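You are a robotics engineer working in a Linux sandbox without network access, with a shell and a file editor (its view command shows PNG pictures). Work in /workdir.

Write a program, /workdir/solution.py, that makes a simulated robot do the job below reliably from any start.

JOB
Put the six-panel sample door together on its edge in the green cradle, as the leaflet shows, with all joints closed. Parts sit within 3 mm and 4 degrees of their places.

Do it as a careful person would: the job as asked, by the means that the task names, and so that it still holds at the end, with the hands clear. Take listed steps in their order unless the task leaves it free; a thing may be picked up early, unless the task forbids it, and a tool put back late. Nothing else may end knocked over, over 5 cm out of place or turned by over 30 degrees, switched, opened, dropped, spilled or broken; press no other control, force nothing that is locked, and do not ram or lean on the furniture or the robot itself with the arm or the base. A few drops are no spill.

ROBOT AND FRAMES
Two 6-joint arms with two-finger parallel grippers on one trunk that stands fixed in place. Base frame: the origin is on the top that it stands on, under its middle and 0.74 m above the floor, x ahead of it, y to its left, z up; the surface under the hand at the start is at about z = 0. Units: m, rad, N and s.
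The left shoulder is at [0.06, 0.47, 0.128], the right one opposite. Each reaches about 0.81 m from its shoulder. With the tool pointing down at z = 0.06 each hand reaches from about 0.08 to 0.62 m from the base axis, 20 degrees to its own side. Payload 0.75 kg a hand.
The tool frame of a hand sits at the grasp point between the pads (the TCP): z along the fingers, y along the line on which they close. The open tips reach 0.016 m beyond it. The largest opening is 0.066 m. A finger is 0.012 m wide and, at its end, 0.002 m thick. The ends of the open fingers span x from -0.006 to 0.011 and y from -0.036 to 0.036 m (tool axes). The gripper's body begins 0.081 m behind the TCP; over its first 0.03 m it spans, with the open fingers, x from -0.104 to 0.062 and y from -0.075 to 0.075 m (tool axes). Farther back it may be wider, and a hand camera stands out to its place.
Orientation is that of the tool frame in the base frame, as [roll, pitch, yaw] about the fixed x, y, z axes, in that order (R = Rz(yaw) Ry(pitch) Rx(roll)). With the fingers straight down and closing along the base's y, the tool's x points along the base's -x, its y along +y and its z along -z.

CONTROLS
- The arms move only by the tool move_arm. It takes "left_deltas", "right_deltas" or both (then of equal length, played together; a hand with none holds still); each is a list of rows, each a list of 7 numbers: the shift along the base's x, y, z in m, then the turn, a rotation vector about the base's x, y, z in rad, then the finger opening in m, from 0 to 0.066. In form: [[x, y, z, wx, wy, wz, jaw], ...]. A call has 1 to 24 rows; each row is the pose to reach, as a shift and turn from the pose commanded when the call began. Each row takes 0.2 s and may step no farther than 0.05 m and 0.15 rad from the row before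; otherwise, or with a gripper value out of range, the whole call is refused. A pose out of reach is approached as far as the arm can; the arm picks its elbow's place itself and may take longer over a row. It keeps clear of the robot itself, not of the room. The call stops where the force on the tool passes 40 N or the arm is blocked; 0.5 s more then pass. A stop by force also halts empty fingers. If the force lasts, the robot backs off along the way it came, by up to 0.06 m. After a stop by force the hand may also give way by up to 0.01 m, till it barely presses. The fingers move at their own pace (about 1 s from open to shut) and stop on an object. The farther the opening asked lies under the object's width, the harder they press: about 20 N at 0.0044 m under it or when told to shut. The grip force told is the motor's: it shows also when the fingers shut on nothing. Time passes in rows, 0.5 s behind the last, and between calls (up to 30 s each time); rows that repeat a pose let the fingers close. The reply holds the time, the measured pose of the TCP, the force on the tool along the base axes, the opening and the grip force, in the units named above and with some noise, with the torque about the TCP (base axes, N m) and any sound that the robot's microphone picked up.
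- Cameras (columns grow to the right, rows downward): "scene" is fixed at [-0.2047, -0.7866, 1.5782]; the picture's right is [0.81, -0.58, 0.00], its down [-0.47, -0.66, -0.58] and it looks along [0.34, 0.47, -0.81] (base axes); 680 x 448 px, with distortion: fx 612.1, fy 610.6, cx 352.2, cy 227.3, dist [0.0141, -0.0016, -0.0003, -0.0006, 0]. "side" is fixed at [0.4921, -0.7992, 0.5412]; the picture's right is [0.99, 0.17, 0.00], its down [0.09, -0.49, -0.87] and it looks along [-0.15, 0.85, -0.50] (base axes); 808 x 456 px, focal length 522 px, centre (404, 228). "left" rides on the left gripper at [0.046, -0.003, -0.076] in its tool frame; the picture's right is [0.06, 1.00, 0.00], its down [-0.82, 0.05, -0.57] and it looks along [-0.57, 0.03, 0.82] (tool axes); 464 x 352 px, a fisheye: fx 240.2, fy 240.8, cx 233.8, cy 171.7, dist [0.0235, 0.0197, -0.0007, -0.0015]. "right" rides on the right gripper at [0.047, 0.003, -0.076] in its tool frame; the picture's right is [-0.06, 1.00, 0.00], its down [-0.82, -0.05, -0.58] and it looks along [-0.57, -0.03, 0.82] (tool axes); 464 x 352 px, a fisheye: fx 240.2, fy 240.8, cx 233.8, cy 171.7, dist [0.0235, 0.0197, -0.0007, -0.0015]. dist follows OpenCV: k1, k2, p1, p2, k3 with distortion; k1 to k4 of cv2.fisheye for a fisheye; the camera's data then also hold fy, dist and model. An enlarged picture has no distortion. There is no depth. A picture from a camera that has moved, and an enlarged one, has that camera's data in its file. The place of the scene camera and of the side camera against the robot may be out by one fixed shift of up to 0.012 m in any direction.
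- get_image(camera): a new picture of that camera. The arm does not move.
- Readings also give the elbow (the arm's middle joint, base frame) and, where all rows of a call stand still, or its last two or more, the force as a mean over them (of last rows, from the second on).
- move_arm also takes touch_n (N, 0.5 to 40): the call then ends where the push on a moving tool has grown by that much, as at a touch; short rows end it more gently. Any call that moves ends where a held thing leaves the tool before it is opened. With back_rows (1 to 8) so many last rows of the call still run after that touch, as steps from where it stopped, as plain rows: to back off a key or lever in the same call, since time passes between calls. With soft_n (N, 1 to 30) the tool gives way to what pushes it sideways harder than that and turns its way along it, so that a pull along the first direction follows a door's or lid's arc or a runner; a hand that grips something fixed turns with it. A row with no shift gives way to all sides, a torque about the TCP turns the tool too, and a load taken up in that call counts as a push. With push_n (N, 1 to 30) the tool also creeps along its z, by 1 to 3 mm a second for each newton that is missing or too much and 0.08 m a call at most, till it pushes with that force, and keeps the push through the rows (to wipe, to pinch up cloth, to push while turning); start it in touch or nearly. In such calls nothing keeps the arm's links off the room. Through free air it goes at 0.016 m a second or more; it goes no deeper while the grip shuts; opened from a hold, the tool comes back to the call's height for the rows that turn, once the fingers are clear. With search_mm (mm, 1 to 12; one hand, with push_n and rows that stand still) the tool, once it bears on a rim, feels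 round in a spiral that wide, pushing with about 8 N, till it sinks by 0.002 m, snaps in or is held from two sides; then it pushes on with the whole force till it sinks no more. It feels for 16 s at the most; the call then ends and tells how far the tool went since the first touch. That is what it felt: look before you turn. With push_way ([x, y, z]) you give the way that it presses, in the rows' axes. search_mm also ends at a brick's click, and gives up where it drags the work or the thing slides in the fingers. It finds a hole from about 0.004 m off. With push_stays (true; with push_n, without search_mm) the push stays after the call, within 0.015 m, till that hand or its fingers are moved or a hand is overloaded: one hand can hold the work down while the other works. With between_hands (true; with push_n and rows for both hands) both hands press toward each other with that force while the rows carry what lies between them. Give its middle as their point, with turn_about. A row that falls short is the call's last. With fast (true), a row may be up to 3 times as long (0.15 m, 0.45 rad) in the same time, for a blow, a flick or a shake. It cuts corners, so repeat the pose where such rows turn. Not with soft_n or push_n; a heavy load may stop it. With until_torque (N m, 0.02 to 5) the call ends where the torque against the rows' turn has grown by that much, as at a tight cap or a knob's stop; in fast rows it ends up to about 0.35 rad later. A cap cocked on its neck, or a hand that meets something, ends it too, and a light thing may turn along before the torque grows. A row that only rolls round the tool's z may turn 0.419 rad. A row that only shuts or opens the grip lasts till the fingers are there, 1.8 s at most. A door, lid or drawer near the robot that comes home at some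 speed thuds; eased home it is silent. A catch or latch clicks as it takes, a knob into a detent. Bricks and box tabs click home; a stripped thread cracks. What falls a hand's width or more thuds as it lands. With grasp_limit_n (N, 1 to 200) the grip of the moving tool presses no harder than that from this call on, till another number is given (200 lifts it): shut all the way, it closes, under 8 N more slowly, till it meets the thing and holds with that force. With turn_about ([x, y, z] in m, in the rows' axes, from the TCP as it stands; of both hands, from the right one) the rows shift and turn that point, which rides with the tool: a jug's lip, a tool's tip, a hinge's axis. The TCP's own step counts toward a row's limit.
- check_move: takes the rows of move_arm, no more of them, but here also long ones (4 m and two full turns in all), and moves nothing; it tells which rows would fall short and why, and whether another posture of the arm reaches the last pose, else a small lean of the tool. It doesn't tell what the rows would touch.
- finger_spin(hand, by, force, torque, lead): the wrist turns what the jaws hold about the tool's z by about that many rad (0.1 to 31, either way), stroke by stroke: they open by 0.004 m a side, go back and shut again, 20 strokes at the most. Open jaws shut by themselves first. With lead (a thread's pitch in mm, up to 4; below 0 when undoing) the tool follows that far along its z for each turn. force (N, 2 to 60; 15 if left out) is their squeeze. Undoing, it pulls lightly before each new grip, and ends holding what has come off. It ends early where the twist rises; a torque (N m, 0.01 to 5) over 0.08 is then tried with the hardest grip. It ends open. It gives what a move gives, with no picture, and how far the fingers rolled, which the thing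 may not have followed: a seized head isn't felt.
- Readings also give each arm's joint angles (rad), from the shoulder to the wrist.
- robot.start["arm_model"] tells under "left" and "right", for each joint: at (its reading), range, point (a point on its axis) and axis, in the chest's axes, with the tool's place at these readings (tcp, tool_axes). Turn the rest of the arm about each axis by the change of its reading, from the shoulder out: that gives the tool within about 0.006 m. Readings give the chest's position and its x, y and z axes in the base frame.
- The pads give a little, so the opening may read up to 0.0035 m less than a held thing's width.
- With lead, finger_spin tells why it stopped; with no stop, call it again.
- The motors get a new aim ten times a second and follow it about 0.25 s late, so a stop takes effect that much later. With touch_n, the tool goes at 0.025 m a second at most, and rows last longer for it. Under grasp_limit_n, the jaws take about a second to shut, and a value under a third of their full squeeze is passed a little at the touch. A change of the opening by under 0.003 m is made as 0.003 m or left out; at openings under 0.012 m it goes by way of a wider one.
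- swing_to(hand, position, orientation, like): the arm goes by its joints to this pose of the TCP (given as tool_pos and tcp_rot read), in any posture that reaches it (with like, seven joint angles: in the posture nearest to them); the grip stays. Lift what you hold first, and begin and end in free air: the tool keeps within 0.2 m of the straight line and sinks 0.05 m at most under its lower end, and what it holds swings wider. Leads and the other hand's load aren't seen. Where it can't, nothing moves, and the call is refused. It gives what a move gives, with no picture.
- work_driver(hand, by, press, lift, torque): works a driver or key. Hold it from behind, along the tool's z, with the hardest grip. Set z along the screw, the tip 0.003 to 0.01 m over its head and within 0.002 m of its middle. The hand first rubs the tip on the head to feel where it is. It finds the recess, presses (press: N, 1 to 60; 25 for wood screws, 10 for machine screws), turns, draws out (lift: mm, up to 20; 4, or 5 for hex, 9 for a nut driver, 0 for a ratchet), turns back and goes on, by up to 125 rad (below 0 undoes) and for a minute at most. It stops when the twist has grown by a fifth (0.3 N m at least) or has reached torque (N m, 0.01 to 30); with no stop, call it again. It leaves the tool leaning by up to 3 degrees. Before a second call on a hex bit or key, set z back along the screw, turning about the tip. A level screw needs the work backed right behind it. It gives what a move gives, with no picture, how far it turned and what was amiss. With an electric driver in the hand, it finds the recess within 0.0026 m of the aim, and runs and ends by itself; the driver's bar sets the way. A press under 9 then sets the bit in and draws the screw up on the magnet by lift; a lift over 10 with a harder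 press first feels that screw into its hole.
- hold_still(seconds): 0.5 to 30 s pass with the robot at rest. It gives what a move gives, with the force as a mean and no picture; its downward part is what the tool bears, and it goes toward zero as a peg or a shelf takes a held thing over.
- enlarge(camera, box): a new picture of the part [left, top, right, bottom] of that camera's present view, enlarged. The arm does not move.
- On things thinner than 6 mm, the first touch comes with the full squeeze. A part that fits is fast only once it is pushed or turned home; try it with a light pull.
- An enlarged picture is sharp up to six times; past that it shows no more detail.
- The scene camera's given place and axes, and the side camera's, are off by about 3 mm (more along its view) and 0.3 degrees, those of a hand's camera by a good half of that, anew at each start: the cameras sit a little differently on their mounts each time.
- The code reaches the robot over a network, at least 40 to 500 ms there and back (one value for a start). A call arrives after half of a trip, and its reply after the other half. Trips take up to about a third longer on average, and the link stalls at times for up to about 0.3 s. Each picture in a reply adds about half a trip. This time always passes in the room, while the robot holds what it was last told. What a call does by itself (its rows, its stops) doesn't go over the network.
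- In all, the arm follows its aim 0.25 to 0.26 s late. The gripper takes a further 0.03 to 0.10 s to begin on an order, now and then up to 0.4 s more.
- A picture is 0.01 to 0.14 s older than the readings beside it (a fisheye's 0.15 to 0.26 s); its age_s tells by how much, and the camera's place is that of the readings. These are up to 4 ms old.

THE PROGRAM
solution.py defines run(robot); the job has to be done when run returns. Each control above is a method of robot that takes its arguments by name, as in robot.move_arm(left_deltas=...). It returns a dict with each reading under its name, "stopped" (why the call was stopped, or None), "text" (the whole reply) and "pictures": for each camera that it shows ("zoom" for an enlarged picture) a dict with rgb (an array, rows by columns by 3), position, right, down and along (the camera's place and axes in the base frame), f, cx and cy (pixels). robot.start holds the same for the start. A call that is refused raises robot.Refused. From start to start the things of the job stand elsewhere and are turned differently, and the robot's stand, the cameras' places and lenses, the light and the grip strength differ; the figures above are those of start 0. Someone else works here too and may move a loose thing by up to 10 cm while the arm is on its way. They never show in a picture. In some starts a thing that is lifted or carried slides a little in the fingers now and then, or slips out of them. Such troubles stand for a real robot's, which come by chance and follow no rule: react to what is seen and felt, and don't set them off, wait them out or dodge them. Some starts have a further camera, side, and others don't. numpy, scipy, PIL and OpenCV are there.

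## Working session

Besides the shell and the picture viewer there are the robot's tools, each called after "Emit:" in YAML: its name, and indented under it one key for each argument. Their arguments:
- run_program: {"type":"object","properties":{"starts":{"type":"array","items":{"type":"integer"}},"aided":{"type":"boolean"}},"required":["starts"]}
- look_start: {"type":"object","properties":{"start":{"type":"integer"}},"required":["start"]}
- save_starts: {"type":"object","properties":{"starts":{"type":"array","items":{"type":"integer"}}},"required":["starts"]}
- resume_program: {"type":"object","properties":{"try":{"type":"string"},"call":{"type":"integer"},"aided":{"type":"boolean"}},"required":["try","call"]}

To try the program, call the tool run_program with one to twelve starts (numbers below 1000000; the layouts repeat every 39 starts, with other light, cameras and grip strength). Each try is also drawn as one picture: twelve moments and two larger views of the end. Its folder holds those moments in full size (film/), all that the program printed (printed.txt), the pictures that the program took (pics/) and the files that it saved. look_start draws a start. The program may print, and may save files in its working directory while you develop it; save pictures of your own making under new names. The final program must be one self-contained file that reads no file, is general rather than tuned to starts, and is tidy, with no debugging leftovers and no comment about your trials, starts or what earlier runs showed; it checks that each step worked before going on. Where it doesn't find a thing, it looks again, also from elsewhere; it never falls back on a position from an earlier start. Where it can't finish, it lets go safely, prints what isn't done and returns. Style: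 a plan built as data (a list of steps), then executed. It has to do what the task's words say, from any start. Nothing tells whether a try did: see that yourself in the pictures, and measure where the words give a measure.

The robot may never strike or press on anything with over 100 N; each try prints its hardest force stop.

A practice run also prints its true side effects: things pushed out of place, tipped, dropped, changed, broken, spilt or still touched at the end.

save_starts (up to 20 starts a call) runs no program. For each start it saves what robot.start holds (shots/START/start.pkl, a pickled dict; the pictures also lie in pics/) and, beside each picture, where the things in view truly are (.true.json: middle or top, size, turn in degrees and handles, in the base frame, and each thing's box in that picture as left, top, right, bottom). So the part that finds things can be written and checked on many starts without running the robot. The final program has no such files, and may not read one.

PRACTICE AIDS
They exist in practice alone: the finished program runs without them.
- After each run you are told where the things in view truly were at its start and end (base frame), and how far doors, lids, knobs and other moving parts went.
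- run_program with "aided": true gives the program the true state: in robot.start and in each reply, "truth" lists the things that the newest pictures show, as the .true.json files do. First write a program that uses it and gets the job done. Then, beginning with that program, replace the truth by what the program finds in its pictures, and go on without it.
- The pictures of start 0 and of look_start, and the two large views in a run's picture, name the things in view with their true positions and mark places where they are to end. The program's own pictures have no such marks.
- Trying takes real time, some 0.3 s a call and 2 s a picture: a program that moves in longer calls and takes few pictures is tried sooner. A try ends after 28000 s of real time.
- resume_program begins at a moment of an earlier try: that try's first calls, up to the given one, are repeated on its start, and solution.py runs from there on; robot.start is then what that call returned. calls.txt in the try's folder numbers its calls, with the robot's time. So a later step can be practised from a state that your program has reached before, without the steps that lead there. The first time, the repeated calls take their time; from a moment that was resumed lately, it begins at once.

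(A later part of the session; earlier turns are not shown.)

```bash
cd /workdir && ls -la . src dev runs | head -100 && wc -l src/*.py dev/*.py
```

```text
.:
total 36
drwxr-xr-x  8 agent agent 4096 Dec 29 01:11 .
drwxr-xr-x 22 root  root  4096 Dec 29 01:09 ..
drwxr-xr-x  3 agent agent 4096 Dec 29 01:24 dev
drwxr-xr-x  2 agent agent 4096 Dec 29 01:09 pics
drwxr-xr-x 10 agent agent 4096 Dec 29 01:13 runs
drwxr-xr-x 41 agent agent 4096 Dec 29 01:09 shots
-rw-r--r--  1 agent agent 1843 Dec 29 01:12 solution.py
drwxr-xr-x  2 agent agent 4096 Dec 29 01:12 src
drwxr-xr-x  3 agent agent 4096 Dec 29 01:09 start0

dev:
total 448
drwxr-xr-x 3 agent agent   4096 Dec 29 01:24 .
drwxr-xr-x 8 agent agent   4096 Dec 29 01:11 ..
drwxr-xr-x 2 agent agent   4096 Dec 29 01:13 __pycache__
-rw-r--r-- 1 agent agent  57912 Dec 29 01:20 b0.pkl
-rw-r--r-- 1 agent agent 217812 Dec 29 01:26 b1.pkl
-rw-r--r-- 1 agent agent   5462 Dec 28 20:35 base.py
-rw-r--r-- 1 agent agent   3544 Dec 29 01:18 belief0.py
-rw-r--r-- 1 agent agent   4944 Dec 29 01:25 bundle.py
-rw-r--r-- 1 agent agent   3478 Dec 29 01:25 bundle2.py
-rw-r--r-- 1 agent agent   3083 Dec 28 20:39 cradle_fit.py
-rw-r--r-- 1 agent agent   2089 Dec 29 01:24 kinfit.py
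-rw-r--r-- 1 agent agent    368 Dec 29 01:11 lib.py
-rw-r--r-- 1 agent agent    498 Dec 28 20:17 mont.py
-rw-r--r-- 1 agent agent    648 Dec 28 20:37 pm.py
-rw-r--r-- 1 agent agent    926 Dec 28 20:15 stats.py
-rw-r--r-- 1 agent agent   2017 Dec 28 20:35 sysid.py
-rw-r--r-- 1 agent agent 107442 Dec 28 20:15 truth0.json

runs:
total 40
drwxr-xr-x 10 agent agent 4096 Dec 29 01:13 .
drwxr-xr-x  8 agent agent 4096 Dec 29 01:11 ..
drwxr-xr-x  3 agent agent 4096 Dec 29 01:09 002_start1
drwxr-xr-x  3 agent agent 4096 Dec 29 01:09 004_start1
drwxr-xr-x  2 agent agent 4096 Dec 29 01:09 005_start0
drwxr-xr-x  2 agent agent 4096 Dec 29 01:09 006_start0
drwxr-xr-x  2 agent agent 4096 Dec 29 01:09 007_start1
drwxr-xr-x  4 agent agent 4096 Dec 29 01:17 008_start2
drwxr-xr-x  4 agent agent 4096 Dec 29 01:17 008_start3
drwxr-xr-x  4 agent agent 4096 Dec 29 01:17 008_start6

src:
total 36
drwxr-xr-x 2 agent agent  4096 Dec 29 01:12 .
drwxr-xr-x 8 agent agent  4096 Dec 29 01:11 ..
-rw-r--r-- 1 agent agent  2661 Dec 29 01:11 00_head.py
-rw-r--r-- 1 agent agent  7024 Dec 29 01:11 10_shapes.py
-rw-r--r-- 1 agent agent  3597 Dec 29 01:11 20_kin.py
-rw-r--r-- 1 agent agent 10815 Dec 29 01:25 30_edges.py
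   94 src/00_head.py
  151 src/10_shapes.py
   67 src/20_kin.py
  187 src/30_edges.py
   98 dev/base.py
   57 dev/belief0.py
   72 dev/bundle.py
   44 dev/bundle2.py
   24 dev/cradle_fit.py
   29 dev/kinfit.py
    7 dev/lib.py
   11 dev/mont.py
   12 dev/pm.py
   20 dev/stats.py
   44 dev/sysid.py
  917 total
```

```bash
cd /workdir && cat src/00_head.py src/10_shapes.py
```

```text
"""Puts the six-panel sample door together on its edge in the green cradle.

The arms are soft and their readings are off by degrees, so everything is done by sight.
One Kalman filter (Belief) holds the errors of the arms and cameras and the pose of every
thing. Each picture updates it by fitting the things' edges. The leaflet's steps are data
(PLAN); for each of them a planner picks grips and hand-overs, and the result is checked.
"""
import itertools
from dataclasses import dataclass

import cv2
import numpy as np
from scipy.spatial import ConvexHull
from scipy.spatial.transform import Rotation

MM = 1e-3
DEG = np.pi / 180
HANDS = ("left", "right")
EX, EY, EZ = np.eye(3)


class Trouble(Exception):
    """A step did not work out; the message says what was seen or felt."""


# ---------------------------------------------------------------- rigid motions

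def unit(v):
    return v / (np.linalg.norm(v, axis=-1, keepdims=True) + 1e-12)


def skew(v):
    return np.array([[0, -v[2], v[1]], [v[2], 0, -v[0]], [-v[1], v[0], 0]])


def turn(vector):
    """The rotation matrix of a rotation vector."""
    angle = np.linalg.norm(vector)
    k = skew(np.asarray(vector) / (angle + 1e-15))
    return np.eye(3) + np.sin(angle) * k + (1 - np.cos(angle)) * k @ k


def turn_of(matrix):
    return Rotation.from_matrix(matrix[:3, :3]).as_rotvec()


def pose(place=(0, 0, 0), axes=np.eye(3)):
    result = np.eye(4)
    result[:3, :3], result[:3, 3] = axes, place
    return result


def spin(axis, degrees):
    return pose(axes=turn(np.asarray(axis) * degrees * DEG))


def inverse(frame):
    return pose(-frame[:3, :3].T @ frame[:3, 3], frame[:3, :3].T)


def carry(frame, points):
    return np.asarray(points) @ frame[:3, :3].T + frame[:3, 3]


def nudge(six):
    """The pose of a small shift and turn."""
    return pose(six[:3], turn(six[3:]))


def shifted(frame, by):
    return pose(frame[:3, 3] + by, frame[:3, :3])


def gap(goal, now):
    """The shift and the turn (base axes) that take one pose to another."""
    return np.r_[goal[:3, 3] - now[:3, 3], turn_of(goal[:3, :3] @ now[:3, :3].T)]


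def moved(frame, six):
    return pose(frame[:3, 3] + six[:3], turn(six[3:]) @ frame[:3, :3])


def adjoint(frame):
    """Maps a twist (shift, turn) in a frame's own axes to one about the base origin."""
    axes = frame[:3, :3]
    result = np.zeros((6, 6))
    result[:3, :3] = result[3:, 3:] = axes
    result[:3, 3:] = skew(frame[:3, 3]) @ axes
    return result


def spread(shift_mm, turn_deg):
    """Six standard deviations, from mm and degrees."""
    return np.r_[np.broadcast_to(shift_mm, 3) * MM, np.broadcast_to(turn_deg, 3) * DEG]


# ---------------------------------------------------------------- shapes
# A part's own axes are those it has in the door: x along the stiles, y through, z up.

TABLE, OAK, WALNUT, GREEN, STEEL, PAPER, ROBOT = range(7)


class Shape:
    """A union of convex pieces, each given by its corners in mm."""

    def __init__(self, pieces, material):
        self.pieces = [np.asarray(piece, float) * MM for piece in pieces]
        materials = np.broadcast_to(material, len(pieces))
        planes, edges, sides = [], [], []
        for corners in self.pieces:
            faces = ConvexHull(corners).equations
            faces = faces[np.unique(np.round(faces, 5) + 0.0, axis=0, return_index=True)[1]]
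            on_face = np.abs(corners @ faces[:, :3].T + faces[:, 3]) < 1e-6
            for a, b in itertools.combinations(range(len(corners)), 2):
                shared = np.flatnonzero(on_face[a] & on_face[b])
                if len(shared) > 1:
                    edges.append(corners[[a, b]])
                    sides.append(faces[shared[:2]])
            planes.append(faces)
        counts = [len(faces) for faces in planes]
        self.first = np.cumsum([0] + counts[:-1])
        self.piece_of = np.repeat(np.arange(len(counts)), counts)
        self.material = materials[self.piece_of]
        self.planes, self.edges, self.sides = np.vstack(planes), np.array(edges), np.array(sides)
        every = np.vstack(self.pieces)
        self.low, self.high = every.min(0), every.max(0)
        self.corners = np.array(list(itertools.product(*zip(self.low, self.high))))

    def cast(self, origin, rays):
        """How far each ray goes before it hits the shape, and the plane that it hits."""
        depth, plane = np.full(len(rays), np.inf), np.zeros(len(rays), int)
        a, b = (self.low - origin) / (rays + 1e-12), (self.high - origin) / (rays + 1e-12)
        near = np.flatnonzero(np.maximum(np.minimum(a, b).max(1), 0) < np.maximum(a, b).min(1))
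        if len(near):
            slope = self.planes[:, :3] @ rays[near].T + 1e-12
            t = -(self.planes[:, :3] @ origin + self.planes[:, 3])[:, None] / slope
            entries = np.where(slope < 0, t, -np.inf)
            enter = np.maximum.reduceat(entries, self.first)
            leave = np.minimum.reduceat(np.where(slope > 0, t, np.inf), self.first)
            enter[(enter > leave) | (enter < 0)] = np.inf
            piece = enter.argmin(0)
            depth[near] = enter.min(0)
            plane[near] = np.where(self.piece_of[:, None] == piece, entries, -np.inf).argmax(0)
        return depth, plane

    def distance(self, points):
        """A lower bound of each point's distance from the shape; negative inside."""
        heights = self.planes[:, :3] @ points.T + self.planes[:, 3:]
        return np.maximum.reduceat(heights, self.first).min(0)

    def outline(self, spacing):
        """Points along all edges."""
        return np.unique(np.round(np.vstack([
            np.linspace(a, b, 2 + int(np.linalg.norm(b - a) / spacing)) for a, b in self.edges]), 4), axis=0)


def block(x, y, z):
    """A box from three ranges; a single number stands for minus to plus that."""
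    return np.array(list(itertools.product(*[(-r, r) if np.isscalar(r) else r for r in (x, y, z)])), float)


def chamfered(x, y, z, bevel):
    outer = block(x, y, z)
    inward = np.sign(outer.mean(0) - outer) * bevel
    return np.vstack([outer + inward * (1 - axis) for axis in np.eye(3)])


def mirrored(pieces, *axes):
    for axis in axes:
        pieces = pieces + [piece * (1 - 2 * axis) for piece in pieces]
    return pieces


HALF_THICK, HALF_GROOVE, GROOVE_DEPTH, HALF_TENON = 10, 3.4, 7.5, 3.0
SHOULDER, RAIL_END = 63, 83
END_RAIL_X, MIDDLE_RAIL_X, BAY_X = 182, 44, 112


def cheeks(x, z):
    """The two boards on either side of a groove."""
    return mirrored([block(x, (HALF_GROOVE, HALF_THICK), z)], EY)


def stile_shape():
    floor, deep = 16 - GROOVE_DEPTH, -6
    marks = [MIDDLE_RAIL_X - 9, MIDDLE_RAIL_X + 9, END_RAIL_X - 11, END_RAIL_X + 11, 200]
    half = [block(span, HALF_GROOVE, (-16, top))
            for span, top in zip(zip(marks, marks[1:]), (deep, floor, deep, 16))]
    return Shape(cheeks(200, 16) + [block(marks[0], HALF_GROOVE, (-16, floor))] + mirrored(half, EX), OAK)


def rail_shape(half_width, grooves):
    """A rail with one groove has it on its -x side."""
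    core = half_width - GROOVE_DEPTH
    body = block((-core, core if grooves == 2 else half_width), HALF_GROOVE, SHOULDER)
    tenon = chamfered(core, HALF_TENON, (SHOULDER - 2, RAIL_END), 1.8)
    return Shape(cheeks(half_width, SHOULDER) + [body] + mirrored([tenon], EZ), OAK)


def muntin_shape(half_length):
    core = 12 - GROOVE_DEPTH
    stub = chamfered((half_length - 2, half_length + 6), HALF_TENON, core + 0.5, 1.8)
    return Shape(cheeks(half_length, 12) + [block(half_length, HALF_GROOVE, core)] + mirrored([stub], EX), OAK)


def panel_shape(half_length):
    field = np.vstack([block(half_length - 9, 2.7, 23), block(half_length - 18, 7, 14)])
    return Shape([chamfered(half_length, 2.7, 32, 1.4), field], WALNUT)


def cradle_shape():
    cheek = [(x, y, z) for x in (124, 184) for y, z in ((10.6, 11), (10.6, 27.5), (13.2, 32), (22.7, 32), (28.4, 11))]
    stop = [(x, y, z) for y in (-20.5, 20.5) for x, z in ((205, 11), (205, 24), (209, 29), (220, 29), (220, 11))]
    screw = [(203 + 4.5 * np.cos(a), 28 + 4.5 * np.sin(a), z) for a in np.arange(6) * np.pi / 3 for z in (11, 14)]
    green = [block(220, 35, (0, 11))] + mirrored([np.array(cheek)], EX, EY) + mirrored([np.array(stop)], EX)
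    return Shape(green + mirrored([np.array(screw)], EX, EY), [GREEN] * len(green) + [STEEL] * 4)


def rest_shape():
    ribs = [block(68, (slot + side * 4, slot + side * 12), (10, 19)) for slot in (-48, 0, 48) for side in (-1, 1)]
    return Shape([block(68, 68, (0, 10))] + ribs, OAK)


def leaflet_shape():
    tent = [(x, y, z) for x in (-210, 210) for y, z in ((-97, 0), (97, 0), (97, 265), (88, 265))]
    return Shape([tent], PAPER)


SHAPES = {
    "stile": stile_shape(), "end rail": rail_shape(18, 1), "middle rail": rail_shape(16, 2),
    "long muntin": muntin_shape(52), "short muntin": muntin_shape(28),
    "large panel": panel_shape(58.5), "small panel": panel_shape(34.5),
    "cradle": cradle_shape(), "rest": rest_shape(), "leaflet": leaflet_shape(),
}

# The hand in tool axes. A finger's inner face is at y = 0; it is a V of two legs on a root.
FINGER = Shape([
    np.vstack([block((-5, 10), (0, 2.5), (16,)), block((-8, 13), (0, 8), (2,))]),
    np.vstack([block((-8, 2), (0, 8), (2,)), block((-29, -19), (0, 24), (-56,))]),
    np.vstack([block((2, 13), (0, 8), (2,)), block((24, 35), (0, 24), (-56,))]),
    block((-29, 35), (0, 25), (-83, -50))], ROBOT)
PALM = Shape([block((-22, 28), 75, (-106, -81)), block((-24, 26), 26, (-175, -106)),
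              block((-104, -24), 24, (-150, -95))], ROBOT)
LENS = Shape([block((36, 62), 15, (-96, -71))], ROBOT)
FOREARM = Shape([block((-10, 290), 24, 24)], ROBOT)
```

```bash
cd /workdir && cat src/20_kin.py src/30_edges.py
```

```text
# ---------------------------------------------------------------- kinematics

JOINTS = [0, 1, 3, 4, 5, 6]          # the third of the seven readings is no joint
DOWN = pose(axes=np.diag([-1.0, 1.0, -1.0]))


class Chain:
    """One arm: waist, shoulder and elbow in a plane, then a spherical wrist."""

    def __init__(self, start, hand):
        model = start["arm_model"][hand]
        chest = pose(start["chest position"], np.array(start["chest axes"]).T)
        self.at = np.array(model["at"])[JOINTS]
        self.range = np.array(model["range"])[JOINTS]
        self.points = carry(chest, np.array(model["point"])[JOINTS])
        self.axes = unit(np.array(model["axis"])[JOINTS] @ chest[:3, :3].T)
        self.tool = chest @ pose(model["tcp"], Rotation.from_matrix(np.array(model["tool_axes"]).T).as_matrix())
        tool, axes, points = self.forward(np.zeros(6))
        self.shoulder = points[1]
        upper, fore = points[2] - points[1], points[4] - points[2]
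        self.upper, self.fore = np.linalg.norm(upper), np.linalg.norm(fore)
        self.hand = np.linalg.norm(tool[:3, 3] - points[4])
        self.kink = np.arctan2(upper[0], upper[2])
        self.signs = np.sign([axes[0, 2], axes[1, 1], axes[2, 1], axes[3, 2], axes[4, 1], axes[5, 2]])
        self.home = tool[:3, :3]

    def forward(self, angles):
        """The tool's pose, and each joint's axis and a point on it."""
        frame, axes, points = np.eye(4), [], []
        for axis, point, angle in zip(self.axes, self.points, angles - self.at):
            axes.append(frame[:3, :3] @ axis)
            points.append(carry(frame, point))
            rotation = turn(axis * angle)
            frame = frame @ pose(point - rotation @ point, rotation)
        return frame @ self.tool, np.array(axes), np.array(points)

    def twists(self, angles):
        """Columns: each joint's twist about the base origin."""
        _, axes, points = self.forward(angles)
        return np.vstack([np.cross(points, axes).T, axes.T])

    def solve(self, tools, flipped=False):
        """Joint angles for a stack of poses (elbow up), and the reach to spare in m."""
        tools = np.asarray(tools)
        wrist = tools[..., :3, 3] - self.hand * tools[..., :3, 2] - self.shoulder
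        waist = np.arctan2(wrist[..., 1], wrist[..., 0])
        length = np.linalg.norm(wrist, axis=-1)
        lean = np.arctan2(np.hypot(wrist[..., 0], wrist[..., 1]), wrist[..., 2])
        a, b = self.upper, self.fore
        shoulder = lean - np.arccos(np.clip((a * a + length ** 2 - b * b) / (2 * a * length), -1, 1)) - self.kink
        pitch = lean + np.arccos(np.clip((b * b + length ** 2 - a * a) / (2 * b * length), -1, 1))
        cw, sw, cp, sp = np.cos(waist), np.sin(waist), np.cos(pitch), np.sin(pitch)
        forearm = np.stack([np.stack([cw * cp, sw * cp, -sp], -1), np.stack([-sw, cw, 0 * cw], -1),
                            np.stack([cw * sp, sw * sp, cp], -1)], -2)
        rest = forearm @ tools[..., :3, :3] @ self.home.T
        side = -1 if flipped else 1
        angles = np.stack([waist, shoulder, pitch - shoulder,
                           np.arctan2(side * rest[..., 1, 2], side * rest[..., 0, 2]),
                           side * np.arccos(np.clip(rest[..., 2, 2], -1, 1)),
                           np.arctan2(side * rest[..., 2, 1], -side * rest[..., 2, 0])], -1)
        return angles * self.signs, a + b - length

    def room(self, angles):
        """How far the nearest joint is from its end, in rad."""
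        return np.minimum(angles - self.range[:, 0], self.range[:, 1] - angles).min(-1)


# ---------------------------------------------------------------- edges in pictures

# Rough colours; only the differences between them are used.
COLOURS = np.log([(130, 125, 135), (185, 130, 70), (105, 62, 45), (75, 115, 90),
                  (45, 42, 45), (215, 205, 208), (45, 43, 46)])
COLOUR_METRIC = np.eye(3) - 0.9 / 3     # brightness counts little: shadows change it
TABLE_TOP = 1.8 * MM                    # the table hides this much of what lies on it


class Picture:
    """An enlarged picture, which has no distortion."""

    def __init__(self, camera, data):
        self.camera = camera
        self.frame = camera_frame(data)
        self.f, self.centre = data["f"], np.array([data["cx"], data["cy"]]) - 0.5
        self.rgb = cv2.GaussianBlur(data["rgb"].astype(np.float32), (0, 0), 0.8) + 4
        self.size = np.array(self.rgb.shape[1::-1])

    def project(self, local):
        return self.centre + self.f * local[..., :2] / local[..., 2:]

    def rays(self, pixels):
        return np.c_[(pixels - self.centre) / self.f, np.ones(len(pixels))]

    def colours(self, pixels):
        """The colours at a two-dimensional array of pixels; NaN outside the picture."""
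        return cv2.remap(self.rgb, pixels.astype(np.float32), None, cv2.INTER_LINEAR,
                         borderMode=cv2.BORDER_CONSTANT, borderValue=(np.nan,) * 3)


def camera_frame(data):
    axes = Rotation.from_matrix(np.array([data["right"], data["down"], data["along"]]).T)
    return pose(data["position"], axes.as_matrix())


def lens_pixels(data, local):
    """Where points in a camera's axes lie in its plain, distorted picture."""
    radius = np.hypot(local[:, 0], local[:, 1]) + 1e-9
    angle = np.minimum(np.arctan2(radius, local[:, 2]), 1.3)
    if data.get("model") == "fisheye":
        reach = angle * (1 + sum(k * angle ** (2 * i + 2) for i, k in enumerate(data["dist"])))
    else:
        reach = np.tan(angle)
    return np.array([data["cx"], data["cy"]]) + data["f"] * local[:, :2] * (reach / radius)[:, None]


def cast_scene(bodies, origin, rays):
    """For each ray the depth, body, material and normal of what it hits, the table if nothing else."""
    depth = np.where(rays[:, 2] < -1e-6, (TABLE_TOP - origin[2]) / np.minimum(rays[:, 2], -1e-6), 9.0)
    owner, material = np.full(len(rays), -1), np.full(len(rays), TABLE)
    normal = np.tile(EZ, (len(rays), 1))
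    for index, (shape, frame) in enumerate(bodies):
        far, plane = shape.cast(carry(inverse(frame), origin), rays @ frame[:3, :3])
        hit = far < depth
        depth[hit], owner[hit], material[hit] = far[hit], index, shape.material[plane[hit]]
        normal[hit] = shape.planes[plane[hit], :3] @ frame[:3, :3].T
    return depth, owner, material, normal


def edge_points(picture, camera, shape, frame, spacing):
    """Points (camera axes) along the edges that face the camera, their way in the picture, and their edge."""
    eye = carry(inverse(frame), camera[:3, 3])
    which = np.flatnonzero((shape.sides[..., :3] @ eye + shape.sides[..., 3] > 0).any(1))
    ends = carry(inverse(camera), np.maximum(carry(frame, shape.edges[which]), [-9, -9, TABLE_TOP]))
    low, high = (3 - picture.centre) / picture.f, (picture.size - 4 - picture.centre) / picture.f
    walls = np.array([[1, 0, -low[0]], [0, 1, -low[1]], [-1, 0, high[0]], [0, -1, high[1]], [0, 0, 1]])
    a, b = np.moveaxis(ends @ walls.T - [0, 0, 0, 0, 0.03], 1, 0)
    cut = a / (a - b + 1e-15)
    t0, t1 = np.where(a < 0, np.where(b > a, cut, 2), 0).max(1), np.where(b < 0, np.where(b < a, cut, -1), 1).min(1)
    keep = t0 < t1
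    start, step = ends[keep, 0], ends[keep, 1] - ends[keep, 0]
    first, last = start + t0[keep, None] * step, start + t1[keep, None] * step
    run = picture.project(last) - picture.project(first)
    count = (np.linalg.norm(run, axis=1) / spacing + 0.3).astype(int)
    edge = np.repeat(np.arange(len(count)), count)
    share = ((np.arange(len(edge)) - (np.cumsum(count) - count)[edge] + 0.5) / count[edge])[:, None]
    near, far = (1 - share) / first[edge, 2:], share / last[edge, 2:]
    return (near * first[edge] + far * last[edge]) / (near + far), unit(run)[edge], which[keep][edge]


class Edges:
    """Points on the edges that a camera should see of some bodies, and what it does see near them."""

    def __init__(self, picture, camera, bodies, wanted, spacing=9):
        found = [edge_points(picture, camera, *bodies[i], spacing) for i in wanted]
        local, along, edge = (np.concatenate(column) for column in zip(*found))
        body = np.repeat(wanted, [len(points) for points, _, _ in found])
        pixel, across, depth = picture.project(local), along @ [[0, 1], [-1, 0]], local[:, 2]

        def beside(chosen, pixels):
            aside = np.vstack([pixel[chosen] - pixels * across[chosen], pixel[chosen] + pixels * across[chosen]])
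            hits = cast_scene(bodies, camera[:3, 3], picture.rays(aside) @ camera[:3, :3].T)
            return [np.array(np.split(column, 2)) for column in hits]

        far, owner, material, normal = beside(slice(None), 1.2)
        slack = 0.5 * MM + 5 * depth / picture.f
        mixed = material[0] != material[1]
        crease = ((normal[0] * normal[1]).sum(1) < 0.6) | (np.abs(far[0] - far[1]) > 2 * slack)
        keep = ((far > depth - slack).all(0) & ((owner == body) & (far < depth + slack)).any(0)
                & (material != ROBOT).all(0) & (mixed | crease))
        _, _, outer_material, outer_normal = beside(keep, 4.5)      # an edge close to another is no use
        alone = ((outer_normal * normal[:, keep]).sum(2) > 0.6).all(0) | mixed[keep]
        keep[keep] = alone & (outer_material == material[:, keep]).all(0)
        self.picture, self.body, self.edge = picture, body[keep], (body * 1000 + edge)[keep]
        self.pixel, self.along, self.across = pixel[keep], along[keep], across[keep]
        self.depth, self.mixed, self.material = depth[keep], mixed[keep], material[:, keep]
        self.points = carry(camera, local[keep])
        slant = (self.across * local[keep, :2]).sum(1) / self.depth
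        gain = np.c_[self.across, -slant] * (picture.f / self.depth)[:, None] @ camera[:3, :3].T
        self.rows = np.c_[gain, np.cross(self.points, gain)]    # pixels across the edge per twist

    def seek(self, reach, most=6):
        """Notes the likeliest steps of colour within reach pixels across each edge point."""
        half = int(reach.max()) + 4
        offsets = np.arange(-half, half + 1)
        line = self.pixel[:, None] + offsets[:, None] * self.across[:, None]
        profile = np.mean([self.picture.colours(line + t * self.along[:, None]) for t in (-3, -1, 1, 3)], axis=0)
        level = (profile[:, :-6] + profile[:, 6:] + profile[:, 3:-3]) / 3
        step = np.nan_to_num((profile[:, 4:-2] - profile[:, 2:-4]) / level) * 1.6
        expected = COLOURS[self.material[1]] - COLOURS[self.material[0]]
        expected = expected @ COLOUR_METRIC / ((expected @ COLOUR_METRIC * expected).sum(1, keepdims=True) + 1e-9)
        shade = np.abs(step.mean(2))
        tint = np.linalg.norm(step - step.mean(2, keepdims=True), axis=2)
        response = np.where(self.mixed[:, None], (step * expected[:, None]).sum(2) / 0.5,
                            np.maximum(shade - 0.8 * tint, 0.3 * shade) / 0.12)
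        before, here, after = response[:, :-2], response[:, 1:-1], response[:, 2:]
        place = offsets[4:-4] + (before - after) / (2 * np.minimum(before - 2 * here + after, -1e-6))
        strength = np.where((here >= before) & (here > after) & (np.abs(place) < reach[:, None] + 1), here, 0)
        best = np.argsort(-strength * np.exp(-(offsets[4:-4] / reach[:, None]) ** 2), axis=1)[:, :most]
        strength = np.clip((np.take_along_axis(strength, best, 1) - 0.2) / 0.8, 0, 1)
        self.strength = strength * np.where(self.mixed, 1, 0.4)[:, None]
        self.place = np.where(strength > 0, np.take_along_axis(place, best, 1), 0)
        self.blur = np.hypot(0.7, 0.12 * MM * self.picture.f / self.depth)

    def matches(self, shift, width):
        """How well each noted step agrees with the edges shifted by so many pixels."""
        return self.strength * np.exp(-0.5 * ((self.place - shift[..., None]) / width[:, None]) ** 2)

    def score(self, shift, width):
        return 0.25 * np.log1p(self.matches(shift, width).sum(-1) / 0.08).sum(-1)


def guess_widely(edges, gain, offset, random, count=400, keep=5):
    """Likely values of u ~ N(0, 1) where the edges shift by offset + gain @ u, from a particle filter."""
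    u, weight = np.zeros((count, gain.shape[1])), np.ones(count)
    cov = np.eye(gain.shape[1])
    merit = edges.strength.max(1) ** 2 / (0.3 + edges.strength.sum(1))
    for _ in range(60):
        doubt = (gain @ cov * gain).sum(1)
        choice = merit * np.log1p(doubt / edges.blur ** 2) * (doubt > 2 * edges.blur ** 2)
        if choice.sum() < 1e-6:
            break
        i = random.choice(len(choice), p=choice / choice.sum())
        merit[i] = 0
        variance = doubt[i] + edges.blur[i] ** 2
        misses = edges.place[i] - (offset[i] + u @ gain[i])[:, None]
        odds = np.c_[edges.strength[i] * np.exp(-0.5 * misses ** 2 / variance) / np.sqrt(variance),
                     np.full(count, 0.1 / max(np.sqrt(variance), 5))].cumsum(1)
        misses = np.c_[misses, random.normal(size=count) * np.sqrt(variance)]
        picked = (odds < random.random((count, 1)) * odds[:, -1:]).sum(1)
        kalman = cov @ gain[i] / variance
        u += misses[np.arange(count), picked][:, None] * kalman
        cov -= np.outer(kalman, kalman) * variance
        weight *= odds[:, -1] / odds[:, -1].mean()
        if weight.sum() ** 2 < 0.3 * count * (weight ** 2).sum():
            u, weight = u[random.choice(count, count, p=weight / weight.sum())], np.ones(count)
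    u = np.unique(u, axis=0)
    scores = edges.score(offset + u @ gain.T, 2 * edges.blur) - 0.5 * (u ** 2).sum(1)
    return u[np.argsort(-scores)[:keep]]


def settle(edges, gain, offset, u, widths, use=True):
    """Refines u on the nearest steps. Also gives the information won and how well each point matched."""
    _, edge = np.unique(edges.edge, return_inverse=True)
    for width in widths:
        match = edges.matches(offset + gain @ u, edges.blur * width)
        share = match / (match.sum(1, keepdims=True) + 0.05)
        matched = share.sum(1)
        aim = (share * edges.place).sum(1) / (matched + 1e-9)
        crowd = np.maximum(1, np.bincount(edge, matched)[edge] / 3)     # points of one edge err together
        weight = use * matched / crowd / (edges.blur * np.sqrt(width)) ** 2
        information = np.eye(len(u)) + gain.T * weight @ gain
        u = np.linalg.solve(information, gain.T @ (weight * (aim - offset)))
    return u, information, matched
```

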